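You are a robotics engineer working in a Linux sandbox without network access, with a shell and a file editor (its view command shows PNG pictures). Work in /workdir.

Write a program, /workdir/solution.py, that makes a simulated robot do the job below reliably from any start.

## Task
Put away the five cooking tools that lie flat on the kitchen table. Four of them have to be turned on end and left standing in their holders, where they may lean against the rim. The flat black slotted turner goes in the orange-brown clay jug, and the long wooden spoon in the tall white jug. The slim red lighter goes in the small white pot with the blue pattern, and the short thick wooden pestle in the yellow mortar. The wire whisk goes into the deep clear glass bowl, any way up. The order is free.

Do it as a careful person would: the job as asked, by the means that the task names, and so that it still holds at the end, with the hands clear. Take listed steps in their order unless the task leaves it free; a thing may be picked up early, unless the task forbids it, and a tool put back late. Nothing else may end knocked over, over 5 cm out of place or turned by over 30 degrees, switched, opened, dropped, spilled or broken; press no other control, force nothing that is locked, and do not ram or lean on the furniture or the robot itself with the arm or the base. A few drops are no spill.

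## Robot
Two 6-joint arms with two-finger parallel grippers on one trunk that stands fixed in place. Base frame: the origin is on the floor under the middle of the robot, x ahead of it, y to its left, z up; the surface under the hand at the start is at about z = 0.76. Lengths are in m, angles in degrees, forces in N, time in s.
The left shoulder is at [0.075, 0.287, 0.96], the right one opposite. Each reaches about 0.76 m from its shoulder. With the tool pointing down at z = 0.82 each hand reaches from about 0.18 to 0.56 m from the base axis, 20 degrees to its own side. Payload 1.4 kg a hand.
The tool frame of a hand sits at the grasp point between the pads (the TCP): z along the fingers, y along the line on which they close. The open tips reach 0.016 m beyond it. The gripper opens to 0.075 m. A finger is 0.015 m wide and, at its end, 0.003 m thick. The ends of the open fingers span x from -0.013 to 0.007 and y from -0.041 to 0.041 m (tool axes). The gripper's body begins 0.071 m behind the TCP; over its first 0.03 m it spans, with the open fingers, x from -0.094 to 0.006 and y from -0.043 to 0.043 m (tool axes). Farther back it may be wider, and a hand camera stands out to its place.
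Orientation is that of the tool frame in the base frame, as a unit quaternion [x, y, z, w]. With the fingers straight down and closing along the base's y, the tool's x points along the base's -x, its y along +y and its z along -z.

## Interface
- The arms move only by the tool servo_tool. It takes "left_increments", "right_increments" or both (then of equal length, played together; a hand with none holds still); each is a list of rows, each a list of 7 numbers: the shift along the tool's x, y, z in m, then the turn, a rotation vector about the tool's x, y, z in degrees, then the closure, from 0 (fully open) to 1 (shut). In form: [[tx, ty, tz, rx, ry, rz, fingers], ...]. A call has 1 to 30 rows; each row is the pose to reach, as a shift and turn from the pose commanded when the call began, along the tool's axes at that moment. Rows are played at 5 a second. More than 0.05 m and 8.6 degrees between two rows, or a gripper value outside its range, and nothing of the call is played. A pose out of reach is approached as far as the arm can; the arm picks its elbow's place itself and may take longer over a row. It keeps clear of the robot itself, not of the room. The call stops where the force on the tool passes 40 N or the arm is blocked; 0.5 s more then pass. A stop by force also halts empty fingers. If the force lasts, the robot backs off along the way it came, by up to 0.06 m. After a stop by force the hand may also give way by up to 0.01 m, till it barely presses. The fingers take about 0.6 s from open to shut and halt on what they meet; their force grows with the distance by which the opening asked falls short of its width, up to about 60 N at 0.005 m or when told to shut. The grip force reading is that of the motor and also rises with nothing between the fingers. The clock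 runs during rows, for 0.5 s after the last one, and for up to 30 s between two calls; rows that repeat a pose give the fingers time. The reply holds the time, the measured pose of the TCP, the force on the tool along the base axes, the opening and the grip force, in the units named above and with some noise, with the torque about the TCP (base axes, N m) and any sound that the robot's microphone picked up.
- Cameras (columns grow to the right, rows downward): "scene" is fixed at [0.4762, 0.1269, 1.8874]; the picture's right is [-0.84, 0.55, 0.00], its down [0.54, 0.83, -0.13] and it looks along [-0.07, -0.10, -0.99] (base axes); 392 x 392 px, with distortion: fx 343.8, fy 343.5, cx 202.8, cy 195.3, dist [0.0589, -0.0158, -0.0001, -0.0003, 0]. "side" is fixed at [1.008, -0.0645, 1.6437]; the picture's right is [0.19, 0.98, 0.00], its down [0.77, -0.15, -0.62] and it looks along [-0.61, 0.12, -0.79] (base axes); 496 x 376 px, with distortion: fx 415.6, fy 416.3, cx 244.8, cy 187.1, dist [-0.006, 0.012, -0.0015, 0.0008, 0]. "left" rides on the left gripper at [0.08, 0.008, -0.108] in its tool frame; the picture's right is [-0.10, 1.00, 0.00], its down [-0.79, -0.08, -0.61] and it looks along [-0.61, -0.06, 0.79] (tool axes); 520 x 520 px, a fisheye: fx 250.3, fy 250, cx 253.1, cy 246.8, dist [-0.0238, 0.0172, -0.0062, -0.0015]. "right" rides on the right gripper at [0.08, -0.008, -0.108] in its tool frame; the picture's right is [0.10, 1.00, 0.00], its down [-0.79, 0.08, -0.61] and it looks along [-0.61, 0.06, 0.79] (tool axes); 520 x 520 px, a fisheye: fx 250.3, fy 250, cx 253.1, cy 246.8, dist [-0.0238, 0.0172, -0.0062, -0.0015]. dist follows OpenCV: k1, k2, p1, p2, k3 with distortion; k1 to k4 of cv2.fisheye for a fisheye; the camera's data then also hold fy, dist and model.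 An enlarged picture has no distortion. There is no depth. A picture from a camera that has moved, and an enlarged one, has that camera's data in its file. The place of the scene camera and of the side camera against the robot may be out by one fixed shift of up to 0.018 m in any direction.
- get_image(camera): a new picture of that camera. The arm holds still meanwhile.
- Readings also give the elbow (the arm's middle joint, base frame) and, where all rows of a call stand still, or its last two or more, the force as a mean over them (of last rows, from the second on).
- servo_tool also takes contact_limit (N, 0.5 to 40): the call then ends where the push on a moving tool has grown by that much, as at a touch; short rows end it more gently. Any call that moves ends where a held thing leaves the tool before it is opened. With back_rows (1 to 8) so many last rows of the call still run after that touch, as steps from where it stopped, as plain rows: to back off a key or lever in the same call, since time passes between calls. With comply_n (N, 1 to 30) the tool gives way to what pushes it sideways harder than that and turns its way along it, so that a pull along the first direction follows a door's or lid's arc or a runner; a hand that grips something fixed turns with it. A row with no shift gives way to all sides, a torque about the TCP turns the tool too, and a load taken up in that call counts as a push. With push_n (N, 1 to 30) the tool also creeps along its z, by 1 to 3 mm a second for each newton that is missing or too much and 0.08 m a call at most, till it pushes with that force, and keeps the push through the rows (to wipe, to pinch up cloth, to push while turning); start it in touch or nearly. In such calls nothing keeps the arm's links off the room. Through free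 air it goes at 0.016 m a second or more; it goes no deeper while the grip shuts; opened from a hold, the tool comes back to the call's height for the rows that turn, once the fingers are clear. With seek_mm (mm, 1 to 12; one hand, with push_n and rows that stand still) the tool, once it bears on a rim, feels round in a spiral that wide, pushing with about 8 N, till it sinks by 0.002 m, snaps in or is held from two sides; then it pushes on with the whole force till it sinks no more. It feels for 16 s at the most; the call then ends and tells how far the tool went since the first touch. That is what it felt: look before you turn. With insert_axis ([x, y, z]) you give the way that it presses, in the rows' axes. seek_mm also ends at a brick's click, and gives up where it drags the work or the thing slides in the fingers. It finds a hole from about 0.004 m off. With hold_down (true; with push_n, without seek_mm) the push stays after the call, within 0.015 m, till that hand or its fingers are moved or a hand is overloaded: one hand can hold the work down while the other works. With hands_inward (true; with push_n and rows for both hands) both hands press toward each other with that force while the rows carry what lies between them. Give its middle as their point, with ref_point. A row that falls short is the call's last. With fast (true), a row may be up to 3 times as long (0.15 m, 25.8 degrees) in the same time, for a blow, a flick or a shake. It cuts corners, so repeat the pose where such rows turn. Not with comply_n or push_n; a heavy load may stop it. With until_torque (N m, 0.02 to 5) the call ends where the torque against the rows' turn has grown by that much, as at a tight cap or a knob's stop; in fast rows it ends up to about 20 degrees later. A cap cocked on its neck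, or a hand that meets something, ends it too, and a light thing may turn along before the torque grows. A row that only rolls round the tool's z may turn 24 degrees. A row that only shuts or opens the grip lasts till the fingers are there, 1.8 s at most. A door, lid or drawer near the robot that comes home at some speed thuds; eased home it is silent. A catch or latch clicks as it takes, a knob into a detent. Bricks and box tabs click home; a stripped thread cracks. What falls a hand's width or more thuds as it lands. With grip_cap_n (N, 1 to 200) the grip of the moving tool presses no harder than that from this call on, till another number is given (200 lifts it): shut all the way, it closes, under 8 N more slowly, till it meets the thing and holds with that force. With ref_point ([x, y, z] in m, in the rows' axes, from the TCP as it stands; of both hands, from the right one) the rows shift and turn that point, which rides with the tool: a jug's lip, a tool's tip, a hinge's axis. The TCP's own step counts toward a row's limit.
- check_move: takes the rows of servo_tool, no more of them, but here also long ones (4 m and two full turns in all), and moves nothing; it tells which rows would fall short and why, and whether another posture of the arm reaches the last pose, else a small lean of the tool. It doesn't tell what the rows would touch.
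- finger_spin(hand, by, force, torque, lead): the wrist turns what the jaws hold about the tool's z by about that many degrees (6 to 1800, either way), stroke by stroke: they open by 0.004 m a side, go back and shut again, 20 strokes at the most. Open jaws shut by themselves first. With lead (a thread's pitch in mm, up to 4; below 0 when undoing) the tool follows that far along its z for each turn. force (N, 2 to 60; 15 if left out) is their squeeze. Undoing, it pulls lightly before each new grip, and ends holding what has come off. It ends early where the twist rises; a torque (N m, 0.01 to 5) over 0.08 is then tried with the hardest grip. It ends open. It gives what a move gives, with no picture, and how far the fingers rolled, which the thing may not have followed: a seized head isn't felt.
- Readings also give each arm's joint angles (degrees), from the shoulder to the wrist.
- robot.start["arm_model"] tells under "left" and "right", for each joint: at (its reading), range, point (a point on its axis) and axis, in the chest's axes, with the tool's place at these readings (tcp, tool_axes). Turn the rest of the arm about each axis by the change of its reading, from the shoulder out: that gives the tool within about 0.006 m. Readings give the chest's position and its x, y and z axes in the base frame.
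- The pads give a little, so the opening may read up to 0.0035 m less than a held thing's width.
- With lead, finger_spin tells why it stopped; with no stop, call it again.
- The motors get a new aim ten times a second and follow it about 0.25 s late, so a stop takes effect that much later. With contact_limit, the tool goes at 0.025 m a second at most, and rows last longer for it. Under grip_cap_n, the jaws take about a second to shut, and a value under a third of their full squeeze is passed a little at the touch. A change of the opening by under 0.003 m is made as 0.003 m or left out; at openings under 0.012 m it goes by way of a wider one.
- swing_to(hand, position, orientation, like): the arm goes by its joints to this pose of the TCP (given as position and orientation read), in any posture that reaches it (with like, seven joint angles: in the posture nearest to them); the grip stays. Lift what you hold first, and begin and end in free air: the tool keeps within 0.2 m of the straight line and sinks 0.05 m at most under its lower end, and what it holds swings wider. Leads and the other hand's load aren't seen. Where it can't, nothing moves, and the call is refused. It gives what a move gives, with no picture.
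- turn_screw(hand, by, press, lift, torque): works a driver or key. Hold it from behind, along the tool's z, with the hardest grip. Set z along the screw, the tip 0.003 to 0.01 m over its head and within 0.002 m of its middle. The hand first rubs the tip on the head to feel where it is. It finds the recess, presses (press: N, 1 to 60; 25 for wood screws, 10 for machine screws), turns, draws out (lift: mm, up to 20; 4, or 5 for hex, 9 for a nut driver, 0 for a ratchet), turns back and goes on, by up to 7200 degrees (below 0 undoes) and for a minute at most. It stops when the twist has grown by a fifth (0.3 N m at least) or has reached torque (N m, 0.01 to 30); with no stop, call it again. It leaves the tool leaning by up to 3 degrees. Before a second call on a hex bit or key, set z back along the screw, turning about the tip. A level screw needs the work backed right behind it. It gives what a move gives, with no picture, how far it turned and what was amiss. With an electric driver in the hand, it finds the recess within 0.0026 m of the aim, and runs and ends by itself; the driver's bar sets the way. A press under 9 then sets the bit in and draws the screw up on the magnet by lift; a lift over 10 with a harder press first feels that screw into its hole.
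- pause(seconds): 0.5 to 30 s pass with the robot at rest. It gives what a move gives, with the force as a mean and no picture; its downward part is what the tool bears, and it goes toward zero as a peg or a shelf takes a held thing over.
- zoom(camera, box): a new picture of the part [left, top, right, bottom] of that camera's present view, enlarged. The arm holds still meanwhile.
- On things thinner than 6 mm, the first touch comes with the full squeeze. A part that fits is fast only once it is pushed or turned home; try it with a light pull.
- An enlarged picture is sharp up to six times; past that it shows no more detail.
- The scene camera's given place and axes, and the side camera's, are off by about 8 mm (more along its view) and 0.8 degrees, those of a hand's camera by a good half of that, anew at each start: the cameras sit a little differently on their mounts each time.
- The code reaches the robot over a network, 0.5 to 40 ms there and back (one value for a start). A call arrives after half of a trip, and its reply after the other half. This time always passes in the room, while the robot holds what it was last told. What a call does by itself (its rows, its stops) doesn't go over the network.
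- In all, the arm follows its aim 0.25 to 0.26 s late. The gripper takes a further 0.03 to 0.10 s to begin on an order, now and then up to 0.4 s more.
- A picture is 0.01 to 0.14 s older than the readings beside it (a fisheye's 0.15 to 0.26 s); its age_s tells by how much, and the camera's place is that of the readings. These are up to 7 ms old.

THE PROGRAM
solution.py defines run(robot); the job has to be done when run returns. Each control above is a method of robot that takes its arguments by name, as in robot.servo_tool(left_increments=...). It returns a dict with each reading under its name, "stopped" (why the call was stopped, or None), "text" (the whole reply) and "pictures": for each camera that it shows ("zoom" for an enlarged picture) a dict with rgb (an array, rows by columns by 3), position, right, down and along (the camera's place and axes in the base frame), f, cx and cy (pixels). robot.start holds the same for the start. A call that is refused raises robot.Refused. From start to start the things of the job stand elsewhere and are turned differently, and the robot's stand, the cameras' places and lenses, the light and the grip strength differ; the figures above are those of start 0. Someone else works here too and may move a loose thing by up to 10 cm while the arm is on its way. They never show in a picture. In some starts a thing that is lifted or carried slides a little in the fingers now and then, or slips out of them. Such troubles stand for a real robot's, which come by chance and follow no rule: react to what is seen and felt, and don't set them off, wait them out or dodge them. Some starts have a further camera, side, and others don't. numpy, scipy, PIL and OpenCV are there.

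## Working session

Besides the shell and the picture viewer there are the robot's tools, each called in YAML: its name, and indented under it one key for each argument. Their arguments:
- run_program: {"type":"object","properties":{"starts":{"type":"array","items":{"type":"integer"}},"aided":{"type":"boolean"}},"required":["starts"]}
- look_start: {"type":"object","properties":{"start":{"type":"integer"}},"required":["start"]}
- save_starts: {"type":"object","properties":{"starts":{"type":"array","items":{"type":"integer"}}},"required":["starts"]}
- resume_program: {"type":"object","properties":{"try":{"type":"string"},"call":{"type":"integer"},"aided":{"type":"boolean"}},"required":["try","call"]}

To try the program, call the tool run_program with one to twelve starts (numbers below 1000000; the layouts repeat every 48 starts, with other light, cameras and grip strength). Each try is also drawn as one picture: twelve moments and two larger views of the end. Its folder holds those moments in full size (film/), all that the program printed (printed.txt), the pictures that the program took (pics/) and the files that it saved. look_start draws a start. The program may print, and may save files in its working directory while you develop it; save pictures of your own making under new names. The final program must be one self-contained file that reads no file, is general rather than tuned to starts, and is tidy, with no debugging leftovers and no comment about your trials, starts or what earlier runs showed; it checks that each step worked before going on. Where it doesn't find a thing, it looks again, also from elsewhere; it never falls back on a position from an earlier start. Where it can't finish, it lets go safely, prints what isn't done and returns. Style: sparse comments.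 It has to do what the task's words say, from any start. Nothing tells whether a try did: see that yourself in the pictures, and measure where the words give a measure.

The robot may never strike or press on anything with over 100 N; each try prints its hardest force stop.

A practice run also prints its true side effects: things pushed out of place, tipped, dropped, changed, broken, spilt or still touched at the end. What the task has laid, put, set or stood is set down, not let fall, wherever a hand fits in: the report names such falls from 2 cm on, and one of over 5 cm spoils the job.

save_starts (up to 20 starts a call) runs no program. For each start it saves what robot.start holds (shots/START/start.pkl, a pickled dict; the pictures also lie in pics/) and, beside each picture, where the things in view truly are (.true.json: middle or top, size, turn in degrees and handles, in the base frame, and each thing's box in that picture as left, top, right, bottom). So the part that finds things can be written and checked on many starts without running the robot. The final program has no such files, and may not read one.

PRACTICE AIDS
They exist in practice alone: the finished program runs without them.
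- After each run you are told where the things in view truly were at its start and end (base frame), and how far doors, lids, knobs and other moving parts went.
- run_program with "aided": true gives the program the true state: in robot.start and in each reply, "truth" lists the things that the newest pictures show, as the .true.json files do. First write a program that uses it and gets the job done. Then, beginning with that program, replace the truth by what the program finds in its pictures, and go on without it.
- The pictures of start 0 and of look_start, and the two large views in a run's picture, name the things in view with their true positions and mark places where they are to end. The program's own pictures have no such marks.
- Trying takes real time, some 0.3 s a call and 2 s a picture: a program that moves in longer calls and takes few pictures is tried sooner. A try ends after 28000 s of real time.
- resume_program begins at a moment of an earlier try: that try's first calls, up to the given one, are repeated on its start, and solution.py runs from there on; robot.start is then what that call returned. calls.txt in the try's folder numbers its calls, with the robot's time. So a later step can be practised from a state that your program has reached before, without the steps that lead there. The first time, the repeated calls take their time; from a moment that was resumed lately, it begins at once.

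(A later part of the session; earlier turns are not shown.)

```bash
cd /workdir/dev/src; cat a_base.py b_things.py
```

```text
"""Puts five cooking tools away in their holders.

The outlines of known shapes are matched in the pictures of all cameras. The same matches calibrate the
cameras and the arms. Poses are 4 x 4 matrices in the base frame; joints are in degrees.
"""
import copy
import itertools
from collections import namedtuple

import cv2
import numpy as np
from scipy.spatial import ConvexHull
from scipy.spatial.transform import Rotation as Rot

TABLE = 0.76
UP = np.array([0.0, 0.0, 1.0])
ONE = np.float32(4096)


def metres(rows):
    return np.array(rows, float) / 1000


# Stations along each tool in mm: place, half width, half thickness, height of the middle as it lies.
TOOLS = {
    "pestle": metres([(0, 0, 0, 19), (1, 13, 13, 19), (3, 14.5, 14.5, 19), (20, 20, 20, 19), (40, 17.5, 17.5, 19),
                      (70, 13.2, 13.2, 19), (110, 12.2, 12.2, 19), (150, 11.2, 11.2, 19), (164, 14, 14, 19),
                      (168, 9, 9, 19), (170, 0, 0, 19)]),
    "lighter": metres([(0, 0, 0, 6), (0.2, 9, 5, 6), (2, 11.4, 6.3, 6), (82, 11.4, 6.3, 6), (86, 9.4, 5.3, 6),
                       (123, 9.4, 5.3, 6), (124, 3.5, 3.5, 6), (131, 3.2, 3.2, 6), (132, 0, 0, 6)]),
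    "whisk": metres([(0, 0, 0, 10), (1, 2, 2, 10), (10, 2, 2, 10), (12, 10, 10, 10), (120, 10.3, 10.3, 17.5),
                     (127, 6, 6, 18.5), (150, 8, 8, 21), (182, 14.6, 14.6, 23.5), (212, 23, 23, 25.5),
                     (242, 26.7, 26.7, 27.5), (265, 22, 22, 28), (280, 13.5, 13.5, 29), (289, 0, 0, 29)]),
    "spoon": metres([(0, 0, 0, 8.5), (2, 4.7, 4.7, 8.5), (6, 6.4, 6.4, 8.5), (212, 4.9, 4.9, 8), (220, 12, 5, 8),
                     (230, 19, 5, 8), (245, 23.5, 5, 8.5), (258, 24.4, 5, 9), (275, 22, 4, 9.5), (290, 13.5, 3, 10),
                     (299, 0, 0, 10.5)]),
    "turner": metres([(0, 0, 0, 8), (4, 9.5, 6, 8), (12, 12, 7.5, 8), (45, 12.4, 7.5, 9), (80, 10.4, 7, 9.5),
                      (121, 8, 6, 12), (123, 4.3, 4, 12), (170, 4.4, 4, 15.5), (227, 4.5, 4, 7), (228, 20, 2, 4),
                      (233, 25, 2, 3.5), (257, 36.8, 2, 2), (316, 38.5, 2, 9), (324, 33.7, 2, 10), (327, 25, 2, 10.5),
                      (327.2, 0, 0, 10.5)]),
}
# Outer wall of each vessel in mm: height, radius. A cup is any small vessel that isn't part of the job.
VESSELS = {
    "mortar": metres([(0, 43.5), (25, 47), (50, 54), (70, 61), (86.5, 65)]),
    "pot": metres([(0, 34), (10, 37), (95.5, 39)]),
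    "bowl": metres([(0, 40), (18, 62), (34, 75), (50, 82), (70.5, 92)]),
    "white jug": metres([(0, 40), (25, 45.5), (48, 49.5), (90, 42), (125, 36), (152, 40.5)]),
    "clay jug": metres([(0, 43), (20, 52), (55, 55.5), (100, 49), (135, 52), (166, 56)]),
    "cup": metres([(0, 31), (95, 38)]),
}
# Middle line of the jugs' handles in mm: radius, height.
HANDLES = {
    "white jug": metres([(37, 128), (60, 127), (72, 102), (66, 70), (49, 56)]),
    "clay jug": metres([(54, 138), (68, 136), (78, 108), (75, 76), (58, 62)]),
}
HANDLE_RADIUS = 0.005
# Each tool's holder, in the order of work.
HOLDERS = {"pestle": "mortar", "whisk": "bowl", "lighter": "pot", "spoon": "white jug", "turner": "clay jug"}
# A way to stand a tool: the station of its foot, how far that is from the holder's axis and above the table (mm), the
# leans to let go at and the lean at rest, the stations where it may be gripped (the best first), and a cost.
Stand = namedtuple("Stand", "foot out up leans rest stations cost")
STANDS = {
    "pestle": [Stand(0, 4, 18, (22, 8), 29, (130, 115, 145), 0)],
    "whisk": [Stand(0, -64, 35, (68, 61, 55), 71, (108, 90), 0)],
    "lighter": [Stand(0, -5, 7, (11,), 22, (112, 118), 0), Stand(132, -5, 6, (11,), 25, (20, 14), 0.7)],
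    "spoon": [Stand(0, -8, 6, (9,), 17, (185, 172, 198), 0)],
    "turner": [Stand(0, -8, 7, (12,), 21, (195, 205), 0)],
}
# Stations where a tool may be gripped to shift it on the table, the best first.
SHIFT_STATIONS = {"pestle": (75, 95, 115, 55), "whisk": (105, 85, 60, 35), "lighter": (55, 35, 75, 18, 105),
                  "spoon": (170, 140, 195, 100, 60), "turner": (105, 80, 150, 190, 50)}
# Colour against the table's, as logarithms of red over green, green over blue, and green; then how far each may stray.
WHITE = (-0.2, -0.4, 0.25, 0.1, 0.22, 0.8)
TINTS = {"pestle": (0.01, 0.02, -0.05, 0.09, 0.28, 0.6), "spoon": (0.01, -0.03, 0, 0.08, 0.24, 0.6),
         "turner": (-0.14, -0.32, -0.6, 0.14, 0.28, 0.5), "whisk": (-0.08, -0.16, 0.1, 0.18, 0.42, 0.5),
         "lighter": (0.8, -0.48, -0.7, 0.5, 0.25, 1), "mortar": (-0.04, 0.85, 0.3, 0.12, 0.65, 1),
         "clay jug": (0.3, 0.08, -0.6, 0.2, 0.5, 1), "bowl": (-0.09, -0.19, 0.1, 0.12, 0.25, 0.6),
         "pot": WHITE, "white jug": WHITE, "cup": (-0.2, -0.4, 0, 0.3, 0.5, 3)}
# Wood hardly differs from the table, so its edge is told from a shadow's by the colours across it: the share
# of that cue, and the weights of log red, green and blue at TAPS outside the edge.
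TAPS = metres([-6, -3, 0, 3, 6])
WOODEN = {
    "pestle": (0.3, [(0.7, -4.4, 3.1), (9.5, -2.1, -4.7), (2.9, -4.2, 1.9), (-8.2, 2.4, 0.7), (-4.9, 8.3, -1)]),
    "spoon": (0.55, [(8.3, -6.1, -0.1), (10.5, -15.2, 6.2), (-2.6, -3.6, 0.8), (-10.7, 14.5, -4.4), (-5.5, 10.4, -2.5)]),
}
# Two edges of an open finger as its own camera sees them, in the tool frame.
FINGER_EDGES = [metres([(3.7, 40.7, 15.9), (3.7, 41.3, 13.2), (3.7, 43.8, -1.3), (3.7, 45.9, -11.6), (3.7, 63.9, -55)]),
                metres([(-10.3, 38.7, 15.2), (-13.4, 38.7, 12.1), (-24.5, 38.7, -1.3), (-36, 38.7, -21.9)])]
# Balls that fill the hand, in the tool frame: x, y, z, radius. A finger's y counts from its pad.
FINGER_BALLS = metres([(1, 2, 12, 4), (-7, 2, 11, 4), (0, 3, 1, 6), (-16, 3, 0, 5), (-1, 5, -14, 8), (-27, 4, -14, 6),
                       (-2, 11, -31, 10), (-22, 10, -32, 10), (-43, 8, -32, 8), (-4, 14, -50, 13), (-30, 14, -50, 13),
                       (-57, 13, -49, 12), (-83, 14, -58, 12)])
PALM_BALLS = metres([(x, y, -71, 17) for x in (-78, -44, -6) for y in (-30, 0, 30)]
                    + [(-44, 0, -98, 30), (-44, 0, -126, 30), (-78, 0, -88, 17), (86, 0, -113, 20)]
                    + [(x, 0, -113, 8) for x in (0, 18, 36, 54)])
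# Corners of what a finger and half the palm hide from their camera.
FINGER_HULL = metres([(4, -1, 17), (4, 4, 17), (-11, -1, 16), (-40, -1, -20), (-83, -1, -55), (-83, 20, -55), (4, 27, -55)])
PALM_HULL = metres([(4, 60, -69), (-94, 45, -55), (4, 45, -85), (-14, 35, -140)])
# Balls that fill an arm: the shares of the vectors that Chain.forward gives in the centre, and the radius.
UPPER_BALLS = np.array([(1 - t, t, 0, 0, 0, 0, 0, 0.05) for t in np.linspace(0, 1, 5)]
                       + [(0, 1 - t, t, 0, 0, 0, 0, 0.04) for t in np.linspace(0.17, 0.83, 5)])
WRIST_BALLS = np.array([(0, 0, 1, 0, 0, 0, 0, 0.045)] + [(0, 0, 0, 1, *ball) for ball in metres(
    [(0, 0, 0, 34), (-35, 0, 25, 30), (0, 0, 35, 31), (0, 0, 60, 31)]
    + [(19 * np.cos(t), 19 * np.sin(t), 81, 13) for t in np.radians(np.arange(0, 360, 60))])])
LINK_BALLS = np.r_[UPPER_BALLS, WRIST_BALLS]
OPEN = 0.075
PARK = np.array([-75, 0, 85, 65, 90, 0])
SURVEY = np.array([(-10, -20, 108, 55, 50, -35), (-4, -8, 102, 69, 83, -2), (19, 8, 89, 66, 90, -72),
                   (50, 21, 67, 70, 123, 53), (26, 14, 78, 39, 95, 4), (21, 16, 79, 63, 87, 84)])


def unit(v):
    v = np.asarray(v, float)
    return v / (np.linalg.norm(v, axis=-1, keepdims=True) + 1e-12)


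def dot(a, b):
    return (a * b).sum(-1)


def level(angle):
    angle = np.asarray(angle, float)
    return np.stack([np.cos(angle), np.sin(angle), 0 * angle], -1)


def pose(p=(0, 0, 0), R=np.eye(3)):
    p = np.asarray(p, float)
    M = np.zeros(np.broadcast_shapes(p.shape[:-1], R.shape[:-2]) + (4, 4))
    M[..., :3, :3], M[..., :3, 3], M[..., 3, 3] = R, p, 1
    return M


def turn(vector):
    vector = np.asarray(vector, float)
    return Rot.from_rotvec(vector.reshape(-1, 3)).as_matrix().reshape(vector.shape + (3,))


def axes(x, z):
    """The rotation with this x axis whose z axis is nearest to z."""
    x, z = np.broadcast_arrays(unit(x), z)
    y = unit(np.cross(z, x))
    return np.stack([x, y, np.cross(x, y)], -1)


def step(twist, pivot=np.zeros(3)):
    """The motion of a twist: a rotation vector about the pivot, then a shift."""
    R = turn(twist[..., :3])
    return pose(twist[..., 3:] + pivot - R @ pivot, R)


def raised(M, height):
    return pose(np.multiply.outer(height, UP)) @ M


def twist_of(M):
    return np.r_[Rot.from_matrix(M[:3, :3]).as_rotvec(), M[:3, 3]]


def inverse(M):
    R = np.swapaxes(M[..., :3, :3], -1, -2)
    return pose(-(R @ M[..., :3, 3:])[..., 0], R)


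def carry(M, points):
    return points @ np.swapaxes(M[..., :3, :3], -1, -2) + M[..., None, :3, 3]


def spaced(rows, gap, columns=3):
    """Evenly spaced rows along a polyline."""
    arc = np.r_[0, np.cumsum(np.linalg.norm(np.diff(rows[:, :columns], axis=0), axis=1))]
    at = np.linspace(0, arc[-1], int(arc[-1] / gap) + 2)
    return np.stack([np.interp(at, arc, column) for column in rows.T], -1)


def segments(lines):
    """Middles and directions of the pieces of polylines."""
    lines = np.asarray(lines)
    return (lines[:, 1:] + lines[:, :-1]).reshape(-1, 3) / 2, unit(np.diff(lines, axis=1)).reshape(-1, 3)


def joined(pairs):
    return tuple(np.concatenate(part) for part in zip(*pairs))


def combinations(*values):
    return [grid.ravel() for grid in np.meshgrid(*values, indexing="ij")]


def lattice(corner, cell, size, z):
    x, y = (low + cell * np.arange(count) for low, count in zip(corner, size))
    return np.stack(np.broadcast_arrays(x[None], y[:, None], z), -1)


def spread(degrees, millimetres):
    """The standard deviations of a twist."""
    return np.r_[np.radians(np.broadcast_to(degrees, 3)), np.broadcast_to(millimetres, 3) / 1000]


class Unknown:
    """A few numbers to be estimated, which are expected to be near zero."""

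    def __init__(self, sigma):
        self.sigma = np.asarray(sigma, float) + 1e-7
        self.x = np.zeros(len(self.sigma))


class Chain:
    """Closed-form kinematics of one arm. Its joints: yaw, shoulder, elbow, pitch, bend, roll."""

    def __init__(self, model, chest):
        point = np.array(model["point"]) + chest
        self.side = -np.sign(model["axis"][0][2])
        self.limits = np.delete(np.array(model["range"]), 2, 0)
        self.base = np.r_[point[0, :2], point[1, 2]]
        self.offset = np.linalg.norm(point[1] - self.base)
        self.upper = np.linalg.norm(point[3] - point[1])
        self.fore = np.linalg.norm(point[4] - point[3])
        self.crook = np.radians(model["at"][1] + model["at"][3]) - np.arccos((point[4, 2] - point[3, 2]) / self.fore)
        bend_axis = np.array(model["axis"][5])
        wrist = point[5] + bend_axis * dot(point[4] - point[5], bend_axis)
        self.link = np.linalg.norm(wrist - point[4])
        self.tool = np.array(model["tool_axes"]) @ (np.array(model["tcp"]) + chest - wrist) * [1, 0, 1]

    def forward(self, q):
        """The tool's pose; then shoulder, elbow, pitch joint and wrist, and the wrist's axes ahead, across and over."""
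        q = np.radians(q)
        out = level(-self.side * q[..., 0])

        def way(angle):
            return np.sin(angle)[..., None] * out + np.cos(angle)[..., None] * UP

        shoulder = self.base + self.offset * out
        elbow = shoulder + self.upper * way(q[..., 1])
        knuckle = elbow + self.fore * way(q[..., 1] + q[..., 2] - self.crook)
        pitch = q[..., 1] + q[..., 2] + q[..., 3]
        wrist = knuckle + self.link * way(pitch)
        bend, roll = self.side * (q[..., 4:5] - np.pi / 2), -self.side * q[..., 5:6]
        z = np.cos(bend) * way(pitch) + np.sin(bend) * np.cross(UP, out)
        under = way(pitch + np.pi / 2)
        R = axes(np.cos(roll) * under + np.sin(roll) * np.cross(z, under), z)
        vectors = [shoulder, elbow, knuckle, wrist, way(pitch), np.cross(UP, out), -under]
        return pose(wrist + R @ self.tool, R), np.stack(vectors, -2)

    def inverse(self, M):
        """The joints for a pose, and by how many degrees the arm is short of being stretched straight."""
        wrist = M[..., :3, 3] - M[..., :3, :3] @ self.tool - self.base
        out = unit(wrist * [1, 1, 0])
        x, z = M[..., :3, 0], M[..., :3, 2]
        pitch = np.arctan2(dot(z, out), z[..., 2]) % (2 * np.pi)
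        bend = np.arcsin(np.clip(dot(z, np.cross(UP, out)), -1, 1))
        under = np.cos(pitch)[..., None] * out - np.sin(pitch)[..., None] * UP
        roll = np.arctan2(dot(x, np.cross(z, under)), dot(x, under))
        r = dot(wrist, out) - self.offset - self.link * np.sin(pitch)
        h = wrist[..., 2] - self.link * np.cos(pitch)
        fold = np.arccos(np.clip((r * r + h * h - self.upper ** 2 - self.fore ** 2) / (2 * self.upper * self.fore), -1, 1))
        shoulder = np.arctan2(r, h) - np.arctan2(self.fore * np.sin(fold), self.upper + self.fore * np.cos(fold))
        elbow = fold + self.crook
        q = [-self.side * np.arctan2(out[..., 1], out[..., 0]), shoulder, elbow, pitch - shoulder - elbow,
             np.pi / 2 + self.side * bend, -self.side * roll]
        return np.degrees(np.stack(q, -1)), np.degrees(fold)


class Thing:
    """Something on the table. Its x axis runs along a tool, or from a vessel's axis to its handle."""
    lying = faint = False

    def __init__(self, name, M):
        self.name, self.M = name, M

    def moved(self, M):
        return type(self)(self.name, M)

    @property
    def middle(self):
        return carry(self.M, self.centre[None])[0]

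    def outline(self, eye):
        """Points and tangents of the outline as seen from eye."""
        points, tangents = self.own_outline(carry(inverse(self.M), eye[None])[0])
        return carry(self.M, points), tangents @ self.M[:3, :3].T


class Tool(Thing):
    """A tool. Its stations run from 0 at the handle's end, or the pestle's thick end, to its length."""

    def __init__(self, name, M):
        super().__init__(name, M)
        self.shape = TOOLS[name]
        self.length = self.shape[-1, 0]
        self.centre = self.axis_at(self.length / 2)
        self.slack = spread((0, 1.5, 1.5), (6, 4, 2)) if name == "pestle" else spread((2, 0.2, 1.5), (6, 4, 0.5))

    @property
    def lying(self):
        return self.skin()[:, 2].max() < TABLE + 0.045

    @property
    def faint(self):
        return self.name in WOODEN and self.lying

    @property
    def foot(self):
        return min(self.skin(), key=lambda point: point[2])

    def axis_at(self, s):
        s = np.asarray(s, float)
        return np.stack([s, 0 * s, np.interp(s, self.shape[:, 0], self.shape[:, 3])], -1)

    def upright(self, holder, stand, lean, way, roll):
        """Poses with the foot in a holder, for each lean, direction of lean and roll in degrees."""
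        lean, way, roll = np.radians([lean, way, roll])
        x = np.sin(lean)[:, None] * level(way) + np.cos(lean)[:, None] * UP
        at = holder.M[:3, 3] + (stand.out * level(way) + stand.up * UP) / 1000
        end = pose(self.axis_at(stand.foot / 1000), turn(np.pi * UP * (stand.foot > 0)))
        return pose(at, axes(x, UP) @ turn(roll[:, None] * [1, 0, 0])) @ inverse(end)

    def pivoted(self, angle):
        """A load, turned between the fingers."""
        return self.moved(pose(R=turn([0, angle, 0])) @ self.M)

    def crosswise(self, limit):
        """A load, turned between the fingers till it is within so many degrees of square to them."""
        swing, limit = np.arctan2(-self.M[0, 2], -self.M[2, 2]), np.radians(limit)
        return self.pivoted(np.clip(swing, -limit, limit) - swing)

    def width_at(self, s):
        return 2 * np.interp(s, self.shape[:, 0], self.shape[:, 1])

    def own_outline(self, eye):
        gap = self.length / 60
        s, a, b, _ = spaced(self.shape, gap, 2).T + 1e-5
        way = (eye - self.axis_at(s)) / np.c_[a, a, b]
        cosine = (1 + way[:, 0] * np.gradient(a, s)) / np.hypot(way[:, 1], way[:, 2])
        aside, toward = np.arccos(np.clip(cosine, -1, 1)), np.unwrap(np.arctan2(way[:, 2], way[:, 1]))
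        _, s, a, b, aside, toward = spaced(np.c_[b * aside, s, a, b, aside, toward], gap, 3).T
        sides = [self.axis_at(s) + np.c_[0 * s, a * np.cos(t), b * np.sin(t)] for t in (toward - aside, toward + aside)]
        points, tangents = segments([sides[1], sides[0][::-1]])
        grazed = np.sin(aside[1:]) + np.sin(aside[:-1]) > 0.01
        centres, radii = self.own_balls()
        seen = np.r_[grazed, grazed[::-1]] & ~behind(points, eye, centres, radii - 0.003)
        return points[seen], tangents[seen]

    def skin(self):
        return carry(self.M, self.axis_at(np.linspace(0.03, 0.97, 30) * self.length))

    def own_balls(self):
        s = np.linspace(0.006, self.length - 0.006, int(self.length / 0.012))
        a, b = (np.interp(s, self.shape[:, 0], self.shape[:, k]) for k in (1, 2))
        radius = np.minimum(np.maximum(b, np.minimum(a, 0.007)), np.minimum(s, self.length - s))
        middle, out = self.axis_at(s), (a - radius)[:, None] * [0, 1, 0]
        wide = a - radius > 0.003
        return joined([(middle, radius), ((middle + out)[wide], radius[wide]), ((middle - out)[wide], radius[wide])])

    def balls(self):
        points, radii = self.own_balls()
        return carry(self.M, points), radii

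    def hides(self, points, eye):
        return behind(points, eye, *self.balls())

    def distance(self, points):
        return ball_distance(points, *self.balls())

    def gap(self, points):
        """The distance as seen from above."""
        centres, radii = self.balls()
        return ball_distance(points * [1, 1, 0], centres * [1, 1, 0], radii)


class Vessel(Thing):
    slack = spread((0, 0, 3), (5, 5, 0))

    def __init__(self, name, M):
        super().__init__(name, M)
        self.wall = VESSELS[name]
        self.height, self.rim = self.wall[-1]
        self.centre = self.height * UP
        self.handle = np.insert(spaced(HANDLES[name], 0.008), 1, 0, 1) if name in HANDLES else np.zeros((0, 3))

    def covers(self, points, eye):
        """Which points the wall hides. Nothing shows in the dark of the clay jug."""
        z = np.linspace(0, self.height, 14)
        t = (z - points[:, 2:]) / (eye[2] - points[:, 2:] + 1e-9)
        xy = points[:, None, :2] + t[..., None] * (eye - points)[:, None, :2]
        within = np.linalg.norm(xy, axis=-1) < np.interp(z, *self.wall.T) - 0.002
        inside = np.hypot(*points.T[:2]) < np.interp(points[:, 2], *self.wall.T, right=0) - 0.005
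        return ((within != (inside & (self.name != "clay jug"))[:, None]) & (t > 0) & (t < 1)).any(1)

    def hides(self, points, eye):
        if self.name == "bowl":
            return np.zeros(len(points), bool)
        own = inverse(self.M)
        return self.covers(carry(own, points), carry(own, eye[None])[0])

    def skin(self):
        return carry(self.M, self.centre + (self.rim - 0.008) * level(np.linspace(0, 2 * np.pi, 30)))

    def flank(self, eye):
        """Points of the outer wall that face the eye."""
        way = eye - self.middle
        angle, z = combinations(np.linspace(-0.9, 0.9, 9), np.linspace(0.02, 0.07, 6))
        points = np.interp(z, *self.wall.T)[:, None] * level(angle + np.arctan2(way[1], way[0])) + z[:, None] * UP
        return self.M[:3, 3] + points[:len(points) if unit(way)[2] < 0.93 else 1]

    def own_outline(self, eye):
        out = level(np.linspace(0, 2 * np.pi, 64, endpoint=False))
        parts = []
        z = np.linspace(0.008, self.height - 0.008, 18)
        r = np.interp(z, *self.wall.T)
        slope = np.gradient(r, z)
        c = (r + slope * (eye[2] - z)) / np.hypot(*eye[:2])
        z, r, slope, c = (v[np.abs(c) < 0.8] for v in (z, r, slope, c))
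        for sign in (1, -1):
            side = level(np.arctan2(eye[1], eye[0]) + sign * np.arccos(c))
            parts.append((r[:, None] * side + z[:, None] * UP, unit(UP + slope[:, None] * side)))
        if len(self.handle):
            side = HANDLE_RADIUS * unit(np.cross(np.gradient(self.handle, axis=0), eye - self.handle))
            parts.append(segments([self.handle + side, self.handle - side]))
        points, tangents = joined(parts)
        seen = ~self.covers(points, eye)
        return joined([(self.centre + self.rim * out, np.cross(UP, out)), (points[seen], tangents[seen])])

    def gap(self, points):
        return np.linalg.norm((points - self.middle)[..., :2], axis=-1) - self.wall[0, 1]

    def surrounds(self, point):
        return np.linalg.norm((point - self.middle)[:2]) < self.rim

    def contains(self, tool):
        return not tool.lying and tool.foot[2] < self.middle[2] - 0.02 and self.surrounds(tool.foot)

    def distance(self, points):
        own = (points - self.M[:3, 3]) @ self.M[:3, :3]
        r, z = np.hypot(own[..., 0], own[..., 1]), own[..., 2]
        wall = np.abs(r - np.interp(z, *self.wall.T) + 0.0025)
        distance = np.hypot(wall, np.maximum(z - self.height, 0)) - 0.0025
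        if len(self.handle):
            distance = np.minimum(distance, ball_distance(own, self.handle, np.full(len(self.handle), 0.007)))
        return distance


def without(things, *names):
    return [thing for thing in things if thing.name not in names]


def footing(things):
    return [thing for thing in things if thing.lying or thing.name in VESSELS]


def overlap(thing, others):
    """The share of a thing that lies where others are."""
    return np.mean(np.any([other.gap(thing.skin()) < 0.008 for other in others], 0))


def has_room(thing, others):
    within = any(vessel.gap(thing.skin()).min() < -0.015 for vessel in without(others, *TOOLS))
    return not within and overlap(thing, footing(others)) < 0.45


def ball_distance(points, centres, radii):
    """From points to a cluster of balls; only a lower bound where that is far."""
    middle = centres.mean(0)
    distance = np.linalg.norm(points - middle, axis=-1) - (np.linalg.norm(centres - middle, axis=1) + radii).max()
    near = distance < 0.04
    close = points[near] - middle
    squares = dot(close, close)[:, None] - 2 * close @ (centres - middle).T + dot(centres - middle, centres - middle)
    distance[near] = (np.sqrt(np.maximum(squares, 0)) - radii).min(1)
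    return distance


def behind(points, eye, centres, radii):
    """Which points lie behind one of the balls."""
    way, centres = points - eye, centres - eye
    along = unit(way) @ centres.T
    between = (along > 0.03) & (along < np.linalg.norm(way, axis=1)[:, None])
    return (between & (dot(centres, centres) - along ** 2 < radii ** 2)).any(1)
```

```bash
cd /workdir/dev/src; cat c_vision.py
```

```text
def packed(image, one=ONE):
    """A picture of short integers, which spares memory."""
    return np.int16(np.rint(image * one))


def sample(image, uv):
    """The values of a packed picture at these pixels."""
    flat = uv.reshape(-1, 2).astype(np.float32)
    grid = np.resize(flat, (len(flat) // 1024 + 1, 1024, 2))
    values = cv2.remap(image, grid, None, cv2.INTER_LINEAR).reshape(-1, *image.shape[2:])
    return values[:len(flat)].reshape(uv.shape[:-1] + image.shape[2:]) / ONE


def doubled(normal):
    x, y = normal[..., 0], normal[..., 1]
    return np.stack([x * x - y * y, 2 * x * y], -1)


def edge_field(log, matt):
    """Edge strength, 0 to 1, times the cosine and sine of twice the angle of the normal. Matt: without highlights."""
    soft = cv2.GaussianBlur(log, (0, 0), 0.9)
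    if matt:
        soft = 1.4 * np.log(np.maximum(np.exp(soft[..., 0]) - 0.5 * np.exp(soft[..., 2]) + 12, 25))
    gx, gy = (np.atleast_3d(cv2.Sobel(soft, cv2.CV_32F, *order)) / 8 for order in ((1, 0), (0, 1)))
    xx, yy, xy = (gx * gx).mean(2), (gy * gy).mean(2), (gx * gy).mean(2)
    size = np.sqrt(xx + yy) + 1e-6
    return np.stack([xx - yy, 2 * xy], -1) / (size * (cv2.dilate(size, np.ones((3, 3), np.uint8)) + 0.025))[..., None]


def blend(name, edge, colour_at):
    share, weights = WOODEN[name]
    return (1 - share) * edge + share * np.tanh(sum(colour_at(tap) @ w for tap, w in zip(TAPS, np.float32(weights))))


def tint_of(log):
    """Red over green, green over blue, and green. Where red is overexposed, its excess is guessed from the others."""
    red, green, blue = np.moveaxis(log, -1, 0)
    red = np.where(red > 5.6, np.maximum(red, green + np.minimum(0.45 * (green - blue), 0.25)), red)
    return np.stack([red - green, green - blue, green], -1)


def likeness(tint, name):
    usual, stray = np.float32(TINTS[name]).reshape(2, 3)
    return np.exp(-0.5 * np.square(np.square((tint - usual) / stray)).sum(-1))


class Lens:
    def __init__(self, picture):
        self.f = np.array([picture["f"], picture.get("fy", picture["f"])])
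        self.c = np.array([picture["cx"], picture["cy"]])
        self.model, self.dist = picture.get("model"), picture.get("dist")
        self.size = np.array(picture["rgb"].shape[1::-1])
        rows = np.array([picture["right"], picture["down"], picture["along"]])
        self.given = pose(picture["position"], axes(rows[0], rows[2]))
        self.M = self.given

    @property
    def eye(self):
        return self.M[:3, 3]

    def project(self, points):
        q = (points - self.eye) @ self.M[:3, :3]
        r = np.hypot(q[..., 0], q[..., 1]) + 1e-9
        if self.model == "fisheye":
            t = np.minimum(np.arctan2(r, q[..., 2]), 1.3)
            t = t * np.polyval(np.r_[self.dist[::-1], 1], t * t)
        else:
            t = np.minimum(r / np.maximum(q[..., 2], 1e-3), 3)
            if self.model == "radial":
                t = t * np.polyval([self.dist[1], self.dist[0], 1], np.minimum(t * t, 1.5))
        return self.c + self.f * q[..., :2] * (t / r)[..., None]

    def normals(self, points, tangents):
        uv = self.project(points)
        return uv, unit(self.project(points + 1e-4 * tangents) - uv)[..., ::-1] * [-1, 1]


class View(Lens):
    """A picture. place(view) gives its camera's pose from the unknowns. Screens (balls) and loads may hide things."""

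    def __init__(self, picture, place, unknowns, doubt, screens, loads):
        super().__init__(picture)
        self.rgb, self.valid = picture["rgb"], np.zeros(self.size[::-1], np.int16)
        self.soft = packed(cv2.GaussianBlur(self.log, (0, 0), 0.7))
        tint = tint_of(self.soft / ONE)
        table = (np.abs(tint[..., :2] - (0.22, 0.55)) < (0.15, 0.3)).all(2)
        self.wood = np.float32(np.median(tint[table], 0) if table.mean() > 0.05 else (0.25, 0.5, 5))
        self.valid[3:-3, 3:-3] = ONE
        if self.model == "fisheye":
            v, u = np.indices(self.valid.shape)
            self.valid[np.hypot(u - self.c[0], v - self.c[1]) > 1.06 * self.f[0]] = 0
        self.place, self.error, self.screens, self.loads = place, Unknown(doubt), screens, loads
        self.unknowns, self.wooden, self.fields = unknowns + [self.error], None, {}
        self.update()

    def update(self):
        self.M = self.place(self)

    @property
    def log(self):
        return np.log(np.float32(self.rgb) + 25)

    def tint(self, uv):
        return tint_of(sample(self.soft, uv)) - self.wood

    def field(self, wooden, blur):
        """The edge field. Only the sharp one and the two latest blurred ones are kept."""
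        if wooden != self.wooden:
            self.wooden, self.fields = wooden, {0: packed(edge_field(self.log, wooden) * (self.valid > 0)[..., None])}
        if blur not in self.fields:
            soft = cv2.GaussianBlur(self.fields[0] / ONE, (0, 0), blur) * np.sqrt(1 + blur * blur / 3)
            self.fields = {key: self.fields[key] for key in (0, list(self.fields)[-1])} | {blur: packed(soft)}
        return self.fields[blur]

    def shows(self, points, things, name):
        """Which points of the named thing are in sight."""
        seen = sample(self.valid, self.project(points)) > 0.99
        if seen.any():
            if self.screens:
                seen &= ~behind(points, self.eye, *self.screens)
            for other in without([*things, *self.loads], name):
                seen &= ~other.hides(points, self.eye)
        return seen

    def colours(self, points, things, name):
        return self.tint(self.project(points))[self.shows(points, things, name)]


class Sight:
    """The part of a thing's outline that a picture can show."""

    def __init__(self, view, thing, things=()):
        points, tangents = thing.outline(view.eye)
        seen = view.shows(points, things, thing.name)
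        self.view, self.points, self.tangents = view, points[seen], tangents[seen]
        self.name, self.faint = thing.name, thing.faint

    def agreement(self, M=np.eye(4), blur=0):
        """For each point, moved by M, how well an edge of the picture runs along its tangent: -1 to 1."""
        uv, normal = self.view.normals(carry(M, self.points), self.tangents @ np.swapaxes(M[..., :3, :3], -1, -2))
        value = dot(sample(self.view.field(self.faint, blur), uv), doubled(normal))
        if not self.faint:
            return value
        across = normal * self.view.f[0] / np.linalg.norm(self.points - self.view.eye, axis=1)[:, None]
        return blend(self.name, value, lambda tap: sample(self.view.soft, uv + tap * across))

    def edges(self, reach):
        """Pixels from each point to the likeliest edge across it, a weight, and pixels per metre of shift."""
        view = self.view
        uv, normal = view.normals(self.points, self.tangents)
        gain = np.stack([dot(view.project(self.points + e) - uv, normal) for e in 1e-5 * np.eye(3)], -1) / 1e-5
        steps = np.arange(-np.ceil(reach) - 1, np.ceil(reach) + 1.1, 0.5)
        line = uv[:, None] + steps[:, None] * normal[:, None]
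        along = normal[:, None, ::-1] * [1, -1]
        colour = sum(sample(view.soft, line + k * along) for k in (-1.5, 0, 1.5)) / 3
        size = np.sqrt((np.gradient(colour, 0.5, axis=1) ** 2).mean(2)) * (sample(view.valid, line) > 0.99)
        left, mid, right = size[:, :-2], size[:, 1:-1], size[:, 2:]
        peak = (mid >= left) & (mid > right) & (np.minimum(left, right) > 0)
        merit = peak * mid / (mid + 0.03) * np.exp(-(steps[1:-1] / reach) ** 2)
        best = np.arange(len(uv)), merit.argmax(1)
        bow = np.minimum(left[best] + right[best] - 2 * mid[best], -1e-9)
        offset = steps[1:-1][best[1]] + 0.25 * np.clip((left[best] - right[best]) / bow, -2, 2)
        return offset, merit[best] ** 2 / (1 + (2 * offset / reach) ** 2), gain


def match(thing, views, things=()):
    """How well the worse half of a thing's outline agrees with the pictures, and how many points they show."""
    sights = [Sight(view, thing, things) for view in views]
    values = np.concatenate([sight.agreement() for sight in sights])
    half = np.concatenate([sight.tangents @ thing.M[:3, 0] > 0 for sight in sights])
    return min(values[part].sum() / (part.sum() + 12) for part in (half, ~half)), len(values)


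def resemblance(thing, views, things=()):
    """How much a thing's place in the pictures looks like it, by outline and colour."""
    colours = np.concatenate([view.colours(thing.skin(), things, thing.name) for view in views])
    score = match(thing, views, things)[0] * min(1, 0.3 + likeness(colours, thing.name).sum() / (len(colours) + 1))
    if thing.name in ("pot", "white jug"):
        wall = np.concatenate([view.colours(thing.flank(view.eye), things, thing.name) for view in views])
        if len(wall) > 40:
            blue, dark = np.mean(wall[:, 1] < -0.6), np.median(wall[:, 2]) < -0.3
            score *= (0.6 if (0.03 < blue < 0.3) != (thing.name == "pot") else 1) * (0.6 if dark else 1)
    return score


def climb(sights, motion, sigma, count=1000, blurs=(3, 2, 1, 0.6)):
    """Random search for the x whose motion(x) lays the sights on edges."""
    random = np.random.default_rng(0)
    best = np.zeros((1, len(sigma)))
    for k, blur in enumerate(blurs):
        x = best[random.integers(len(best), size=count)] + random.normal(size=(count, len(sigma))) * sigma * 0.35 ** k
        x = np.r_[best, x]
        M = motion(x)
        score = sum(sight.agreement(M, blur).sum(1) for sight in sights if len(sight.points))
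        best = x[np.argsort(0.15 * ((x / (sigma + 1e-9)) ** 2).sum(1) - score)[:max(1, 24 >> 2 * k)]]
    return best[0]


def fit(views, things, free, unknowns=(), reaches=(4, 3, 2, 2, 1.5)):
    """Adjusts the things in free (name: spread) and the unknowns till outlines lie on edges."""
    shifts = {name: Unknown(sigma) for name, sigma in free.items()}
    start = {thing.name: thing.M for thing in things if thing.name in free}
    unknowns = list(unknowns) + list(shifts.values())
    ends = np.cumsum([0] + [len(u.x) for u in unknowns])
    column = dict(zip(unknowns, ends))

    def placed(thing):
        return start[thing.name] @ step(shifts[thing.name].x, thing.centre)

    def jacobian(place, own):
        J, back = np.zeros((6, ends[-1])), inverse(place())
        for u in own:
            for k in range(len(u.x) if u in column else 0):
                u.x[k] += 1e-5
                J[:, column[u] + k] = twist_of(place() @ back) / 1e-5
                u.x[k] -= 1e-5
        return J

    for reach in reaches:
        for view in views:
            view.update()
        firm = np.concatenate([u.sigma ** -2 / (1 + ((u.x / u.sigma) ** 2).sum() / 20) for u in unknowns])
        H, g = np.diag(firm), -firm * np.concatenate([u.x for u in unknowns])
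        moves = {t.name: jacobian(lambda: placed(t), [shifts[t.name]]) if t.name in free else 0 for t in things}
        for view in views:
            camera = jacobian(lambda: view.place(view), view.unknowns)
            for thing in things if camera.any() else [thing for thing in things if thing.name in free]:
                sight = Sight(view, thing, things)
                if len(sight.points) > 5 and not thing.faint:
                    offset, weight, gain = sight.edges(reach)
                    weight = weight / (3 + dot(gain, gain) * 0.002 ** 2)
                    rows = np.c_[np.cross(sight.points, gain), gain] @ (moves[thing.name] - camera)
                    H += rows.T @ (weight[:, None] * rows)
                    g += rows.T @ (weight * offset)
        change = np.linalg.solve(H, g)
        for u in unknowns:
            u.x += change[column[u]:column[u] + len(u.x)]
        for thing in things:
            if thing.name in free:
                thing.M = placed(thing)
    for view in views:
        view.update()


class Map:
    """The pictures laid out on a level plane at some height above the table."""
    CELL, BINS, MARGIN, FULL = 0.0016, 24, 115, 256
    CORNER, SIZE = np.array([0.14, -0.62]), (480, 775)

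    def __init__(self, views, name, things=()):
        self.name, self.things = name, things
        height = VESSELS[name][-1, 0] if name in VESSELS else TOOLS[name][:, 3].mean()
        grid = lattice(self.CORNER + 2 * self.CELL, 5 * self.CELL, np.array(self.SIZE) // 5, TABLE + height)
        coarse = grid.reshape(-1, 3)
        free = np.all([thing.gap(coarse) > 0.006 for thing in footing(things) if not thing.faint], 0)
        field, log, total = (np.zeros(self.SIZE[::-1] + (depth,), np.float32) for depth in (2, 3, 1))
        for view in views:
            way = view.eye - coarse
            detail = np.clip(view.f[0] * self.CELL * way[:, 2] / dot(way, way), 0, 0.7) ** 2
            weight = free * detail * np.clip(4 * unit(way)[:, 2] - 2.4, 0, 1) * view.shows(coarse, things, name)
            uv, weight = (cv2.resize(np.float32(image), self.SIZE) for image in (view.project(grid), weight.reshape(len(grid), -1)))
            weight *= cv2.erode(sample(view.valid, uv), np.ones((9, 9)))
            gate = weight * (0.2 + 0.8 * cv2.dilate(likeness(view.tint(uv), name), np.ones((5, 5))))
            warped = sample(packed(view.log), uv)
            field += gate[..., None] * edge_field(warped, name in WOODEN)
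            log += weight[..., None] * warped
            total += weight[..., None]
        field, log = (cv2.GaussianBlur(image / (total + 1e-3), (0, 0), 1.1) for image in (field, log))
        known = cv2.erode(np.float32(total[..., 0] > 0.02), np.ones((9, 9)))
        self.layers = []
        for way in np.float32(level(np.arange(self.BINS) * 2 * np.pi / self.BINS)[:, :2]):
            layer = field @ doubled(way)
            if name in WOODEN:
                layer = known * blend(name, layer, lambda tap: cv2.warpAffine(log, np.c_[np.eye(2), -way * tap / self.CELL], self.SIZE))
            self.layers.append(np.pad(packed(layer, self.FULL), self.MARGIN))

    def response(self, points, tangents):
        cells = np.round(points[:, :2] / self.CELL).astype(int) + self.MARGIN
        bins = np.round(np.arctan2(-tangents[:, 0], tangents[:, 1]) * self.BINS / (2 * np.pi)).astype(int) % self.BINS
        columns, rows = self.SIZE
        total = np.zeros((rows, columns), np.int16)
        for (j, i), k in zip(cells, bins):
            total += self.layers[k][i:i + rows, j:j + columns]
        return total / np.float32(self.FULL * len(cells))

    def peaks(self, model, points, tangents, count):
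        half = tangents @ model.M[:3, 0] > 0
        response = np.minimum(*(self.response(points[part], tangents[part]) for part in (half, ~half)))
        rows, columns = np.nonzero((response >= cv2.dilate(response, np.ones((15, 15), np.uint8))) & (response > 0.03))
        scores, places = response[rows, columns], self.CORNER + self.CELL * np.c_[columns, rows]
        return [(scores[k], model.moved(pose(np.r_[places[k], TABLE]) @ model.M)) for k in np.argsort(-scores)[:count]]

    def candidates(self, count, table):
        found, kept = [], []
        if self.name in VESSELS:
            model, out = Vessel(self.name, pose()), level(np.linspace(0, 2 * np.pi, 96, endpoint=False))
            found = self.peaks(model, model.rim * out, np.cross(UP, out), 3 * count)
        else:
            tool = Tool(self.name, pose())
            for yaw in np.linspace(0, 2 * np.pi, int(tool.length * 330), endpoint=False):
                model = tool.moved(pose(R=turn(yaw * UP)) @ pose(-tool.centre * [1, 1, 0]))
                found += self.peaks(model, *(part[::2] for part in model.outline(10 * UP)), 6)
        for _, thing in sorted(found, key=lambda pair: -pair[0]):
            new = all(np.linalg.norm(thing.middle - t.middle) > 0.015 or dot(thing.M[:3, 0], t.M[:3, 0]) < 0.9 for t in kept)
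            if new and len(kept) < count and table.inset(thing.middle) > -0.02 and has_room(thing, self.things):
                kept.append(thing)
        return kept


class Table:
    """The table top, as far as the pictures show it."""
    CELL, CORNER, REACH = 0.005, (0.1, -0.7), 0.78

    def __init__(self, views):
        points = lattice(self.CORNER, self.CELL, (180, 280), TABLE)
        votes = np.zeros(points.shape[:2])
        for view in views:
            uv = view.project(points)
            tint = view.tint(uv)
            wood = ((tint > (-0.1, -0.22, -0.55)) & (tint < (0.12, 0.3, 0.6))).all(2)
            votes += (sample(view.valid, uv) > 0.99) * (unit(view.eye - points)[..., 2] > 0.5) * (wood - 0.55)
        wood = cv2.morphologyEx(np.uint8(votes > 0), cv2.MORPH_OPEN, np.ones((4, 4)))
        _, labels, stats, _ = cv2.connectedComponentsWithStats(wood, connectivity=4)
        top = labels == 1 + stats[1:, cv2.CC_STAT_AREA].argmax()
        sides = ConvexHull(points[top][:, :2]).equations
        self.sides = np.r_[sides[(sides[:, 0] < -0.9) | (sides[:, 1] > 0.9)], [(1, 0, -self.REACH)]]
        self.room = packed(cv2.distanceTransform(np.uint8(top), cv2.DIST_L2, 3) * self.CELL)

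    def bare(self, points):
        """How far the points are from where the pictures show anything but the table top."""
        return sample(self.room, (points[..., :2] - self.CORNER) / self.CELL)

    def inset(self, points):
        """How far the points are within the near and the left edge, and within reach."""
        return -(points[..., :2] @ self.sides[:, :2].T + self.sides[:, 2]).max(-1, initial=-1)
```

```bash
cd /workdir/dev/src; cat d_rig.py e_survey.py
```

```text
class Trouble(Exception):
    """A step didn't work."""


def hand_balls(width):
    fingers = [FINGER_BALLS * [1, side, 1, 1] + [0, side * width / 2, 0, 0] for side in (1, -1)]
    balls = np.concatenate(fingers + [PALM_BALLS])
    return balls[:, :3], balls[:, 3]


class Fingers:
    """The open fingers, as a landmark for their own camera."""
    name, faint = "fingers", False

    def outline(self, eye):
        return joined([segments([spaced(edge * [1, side, 1], 0.002)]) for edge in FINGER_EDGES for side in (1, -1)])


class Arm:
    """One arm: what its readings are off by, the load (a tool in the hand's frame), and its moves."""

    def __init__(self, rig, name):
        start = rig.robot.start
        self.rig, self.name = rig, name
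        self.chain = Chain(start["arm_model"][name], np.array(start["chest position"]))
        self.offsets, self.shift = Unknown([1, 2, 3, 5, 3, 3]), Unknown([0.004] * 3)
        self.seat = Unknown(spread(0.45, 0.7))
        self.mount = inverse(self.reading) @ Lens(start["pictures"][name]).given
        self.bias, self.width, self.load = pose(), OPEN, None

    def read(self, what):
        return self.rig.reply[f"{self.name}_{what}"]

    @property
    def reading(self):
        return pose(self.read("position"), Rot.from_quat(self.read("orientation")).as_matrix())

    @property
    def q(self):
        return self.chain.inverse(self.reading)[0]

    @property
    def M(self):
        return self.forward(self.q) @ self.bias

    @property
    def held(self):
        return self.load.moved(self.M @ self.load.M)

    @property
    def grasping(self):
        return self.read("opening") > 0.004

    def forward(self, q):
        """Where the tool truly is when the joints read q."""
        return self.chain.forward(q + self.offsets.x)[0] @ pose(self.shift.x)

    def inverse(self, M):
        """What the joints read when the tool is at M, and how far they keep from their limits. A stretched arm sways."""
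        q, fold = self.chain.inverse(M @ pose(-self.shift.x))
        q = q - self.offsets.x
        low, high = self.chain.limits.T
        return q, np.minimum(np.minimum(q - low, high - q).min(-1), (np.minimum(fold, fold - self.offsets.x[2]) - 20) / 2)

    def link_balls(self, q):
        points = self.chain.forward(q + self.offsets.x)[1]
        return np.einsum("bj,...jk->...bk", LINK_BALLS[:, :-1], points), LINK_BALLS[:, -1]

    def balls(self):
        centres, radii = hand_balls(self.read("opening"))
        return joined([self.link_balls(self.q), (carry(self.M, centres), radii)])

    def play(self, poses, **options):
        """Sends poses, in the terms of the readings. They count from the reading, which makes up for the sag."""
        last = self.reading
        for k in range(0, len(poses), 30):
            steps, last = inverse(last) @ poses[k:k + 30], poses[k:k + 30][-1]
            rows = np.c_[steps[:, :3, 3], Rot.from_matrix(steps[:, :3, :3]).as_rotvec(degrees=True),
                         np.full(len(steps), 1 - self.width / OPEN)]
            self.rig.reply = self.rig.robot.servo_tool(**{self.name + "_increments": rows.tolist()}, **options)
            if self.rig.reply["stopped"]:
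                raise Trouble(f"the {self.name} arm stopped: {self.rig.reply['stopped']}")
            if self.load and not self.grasping:
                raise Trouble(f"the {self.load.name} has slipped out")

    def set_fingers(self, width):
        self.width = min(width, OPEN)
        self.play(np.array([self.reading] * 3))

    def follow(self, path):
        """Moves the joints through the postures of path, with a soft start and end."""
        q = spaced(np.array([self.q, *path]), 0.2, 6)
        poses = self.chain.forward(q)[0]
        change = inverse(poses[:-1]) @ poses[1:]
        effort = np.maximum.reduce([np.linalg.norm(change[:, :3, 3], axis=1) / 0.05,
                                    Rot.from_matrix(change[:, :3, :3]).magnitude() / np.radians(8.6),
                                    np.abs(np.diff(q, axis=0)).max(1) / 9])
        done = np.r_[0, np.cumsum(effort)] / (0.6 if self.load else 0.8)
        count = int(done[-1]) + 1
        at = np.r_[np.arange(0.5, count), count] / count
        self.bias = pose()
        self.play(poses[np.minimum(np.searchsorted(done, at * done[-1]), len(poses) - 1)])
        if np.any(np.abs(twist_of(inverse(self.reading) @ poses[-1])) > spread(10, 40)):
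            raise Trouble(f"the {self.name} arm fell short")

    def line(self, M, speed=0.08, **options):
        """Moves the tool straight to M."""
        goal = self.chain.forward(self.inverse(M @ inverse(self.bias))[0])[0]
        twist = twist_of(inverse(self.reading) @ goal)
        count = int(max(np.linalg.norm(twist[3:]) * 5 / speed, np.degrees(np.linalg.norm(twist[:3])) / 3)) + 1
        self.play(self.reading @ step(np.arange(1, count + 1)[:, None] / count * twist), **options)

    def descend(self, poses):
        """Goes down through these poses. Where the tool lags, a nudge tells friction from something in the way."""
        for M in poses:
            self.line(M, 0.08 if self.M[2, 3] - M[2, 3] > 0.02 else 0.025)
            note("descend", M[2, 3], (self.M[:3, 3] - M[:3, 3]) * 1000)
            height = self.M[2, 3]
            if height - M[2, 3] > 0.02:
                self.line(raised(self.M, -0.012), 0.025)
                note("nudge", (height - self.M[2, 3]) * 1000)
                if height - self.M[2, 3] < 0.005:
                    raise Trouble(f"something is in the way of the {self.name} arm")

    def set_down(self, M):
        """Lowers the load to M, and a little farther if it doesn't bear there yet."""
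        self.descend(raised(M, [0.012]))
        for goal in raised(M, [0, -0.006, -0.012]):
            self.descend([goal])
            lag = self.M[2, 3] - goal[2, 3]
            if lag > 0.004:
                return self.line(raised(self.M, lag / 2))


class Rig:
    """The robot with its cameras."""

    def __init__(self, robot):
        self.robot, self.reply, self.random = robot, robot.start, np.random.default_rng(0)
        self.arms = [Arm(self, name) for name in ("left", "right")]
        self.fixed = {name: (Lens(picture), Unknown(spread(0.7, 12)))
                      for name, picture in robot.start["pictures"].items() if name in ("scene", "side")}

    @property
    def loads(self):
        return [arm.held for arm in self.arms if arm.load]

    def other(self, arm):
        return self.arms[arm is self.arms[0]]

    def zoom(self, camera, point, size):
        lens, error = self.fixed[camera]
        half = min(size / 2 * lens.f[0] / np.linalg.norm(point - lens.eye), lens.size.min() / 2 - 1)
        centre = np.clip(lens.project(np.asarray(point)), half, lens.size - half)
        picture = self.robot.zoom(camera=camera, box=np.r_[centre - half, centre + half].tolist())["pictures"]["zoom"]
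        view = View(picture, lambda view: view.given @ step(error.x), [error], spread(0, 0),
                    joined(arm.balls() for arm in self.arms), self.loads)
        view.camera = camera
        return view

    def overview(self):
        spots = [("scene", (x, y, TABLE), 0.5) for x in (0.39, 0.71) for y in (-0.34, 0.02, 0.38)]
        spots += [("side", (0.52, y, TABLE + 0.04), 0.65) for y in (-0.2, 0.2) if "side" in self.fixed]
        return [self.zoom(*spot) for spot in spots]

    def hand_view(self, arm):
        self.reply = self.robot.pause(seconds=0.5)
        q, bias = arm.q, arm.bias
        picture = self.robot.get_image(camera=arm.name)["pictures"][arm.name]
        upper = tuple(part[:len(UPPER_BALLS)] for part in arm.link_balls(q))
        view = View(picture, lambda view: arm.forward(q) @ bias @ step(arm.seat.x) @ step(view.error.x) @ arm.mount,
                    [arm.offsets, arm.shift, arm.seat], spread(0.25, 2), joined([upper, self.other(arm).balls()]), self.loads)
        view.arm, view.unmasked = arm, view.valid.copy()
        finger = FINGER_HULL + [0, arm.read("opening") / 2, 0]
        for hull in (finger, finger * [1, -1, 1], np.r_[PALM_HULL, PALM_HULL * [1, -1, 1]]):
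            corners = cv2.convexHull(np.int32(view.project(carry(arm.M, hull))))
            cv2.fillConvexPoly(view.valid, corners, 0)
            cv2.polylines(view.valid, [corners], True, 0, 9)
        return view

    def seat_camera(self, arm, views):
        """Finds where the arm's camera sits against the open fingers."""
        shift, copies = Unknown(spread(0, 5)), [copy.copy(view) for view in views]
        for view in copies:
            view.place, view.unknowns = lambda _: step(shift.x) @ arm.mount, [shift]
            view.valid, view.screens, view.wooden = view.unmasked, None, None
            view.update()
        shift.x = -climb([Sight(view, Fingers()) for view in copies], step, shift.sigma)
        fit(copies, [Fingers()], {}, [shift], (3, 2, 2))
        arm.mount = step(shift.x) @ arm.mount


LANDMARKS = ("mortar", "clay jug", "turner", "lighter", "whisk")
SEARCH_ORDER = ("mortar", "clay jug", "white jug", "pot", "bowl", "turner", "lighter", "whisk", "spoon", "pestle")


def turn_handle(jug, views, things):
    """Turns a jug about its axis to where something of its colour stands out from it."""
    def score(M):
        points, total = carry(M, jug.handle), 0
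        for view in views:
            beyond = points + 0.3 * unit(points - view.eye)
            clear = ~np.any([thing.hides(beyond, view.eye) for thing in things if thing.name in VESSELS], 0)
            total += (likeness(view.colours(points[clear], things, None), jug.name) - 0.4).sum() if clear.any() else 0
        return total

    jug.M = max(jug.M @ pose(R=turn(np.radians(np.arange(0, 360, 5))[:, None] * UP)), key=score)


def settle(thing, views, things, sigma, count=120, blurs=(1.5, 1, 0)):
    """Moves a thing, within sigma, to where the pictures show it."""
    M, sights = thing.M, [Sight(view, thing, things) for view in views]
    x = climb(sights, lambda x: M @ step(x, thing.centre) @ inverse(M), sigma, count, blurs)
    thing.M = M @ step(x, thing.centre)
    if not thing.faint:
        fit(views, without(things, thing.name) + [thing], {thing.name: sigma}, reaches=(3, 2))


def ranked(found, views, things):
    return sorted(((resemblance(thing, views, things), thing) for thing in found), key=lambda pair: -pair[0])


def find(name, views, things, table, count=6):
    """The likeliest places of a thing, each with its score, the best first."""
    found = Map(views, name, without(things, name)).candidates(count, table)
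    for thing in found:
        settle(thing, views, things, thing.slack)
    return ranked(found, views, things)


def find_standing(name, holder, views, things):
    """The likeliest pose of a tool that leans in its holder, with its score."""
    tool, found = Tool(name, pose()), []
    rolls = (0,) if name in ("pestle", "whisk") else (0, 90)
    for stand in STANDS[name]:
        ways = combinations((stand.leans[-1], stand.rest, stand.rest + 8), np.arange(0, 360, 24), rolls)
        found += [tool.moved(M) for M in tool.upright(holder, stand, *ways)]
    for sigma, count, blurs, keep in ((spread((25, 5, 5), (3, 8, 8)), 100, (3, 1.5), 6), (spread((15, 3, 3), 4), 300, (1.5, 1, 0), 1)):
        for tool in found:
            settle(tool, views, [holder], sigma, count, blurs)
        best = ranked([tool for tool in found if holder.contains(tool)] or found, views, things)[:keep]
        found = [tool for _, tool in best]
    return best[0]


def register(view, things, sigma, blurs):
    """Searches for the error of a hand camera's view that lays the things' outlines on edges."""
    view.error.x[:] = 0
    view.update()
    tool = view.M @ inverse(view.arm.mount)
    pivot = view.arm.mount[:3, 3]
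    sights = [Sight(view, thing, things) for thing in things]
    x = climb(sights, lambda x: tool @ inverse(step(x, pivot)) @ inverse(tool), sigma, 1200, blurs)
    view.error.x = twist_of(step(x, pivot))
    view.update()


def register_fixed(views, things):
    """Searches for the error of a fixed camera that lays the things' outlines on the edges in its views."""
    pivot = np.mean([thing.middle for thing in things], 0)
    sights = [Sight(view, thing, things) for view in views for thing in things]
    x = climb(sights, lambda x: step(x, pivot), spread(0.8, 20), 1500, (9, 5, 2.5, 1))
    views[0].unknowns[0].x = twist_of(inverse(views[0].given) @ inverse(step(x, pivot)) @ views[0].M)
    for view in views:
        view.update()


def calibrate(rig, views, things):
    unknowns = [error for _, error in rig.fixed.values()] + [view.error for view in views]
    unknowns += [u for arm in rig.arms for u in (arm.offsets, arm.shift, arm.seat)]
    fit(views, things, {thing.name: thing.slack * [1, 1, 1, 2, 2, 1] for thing in things}, unknowns, (5, 4, 3, 3, 2, 2))
```

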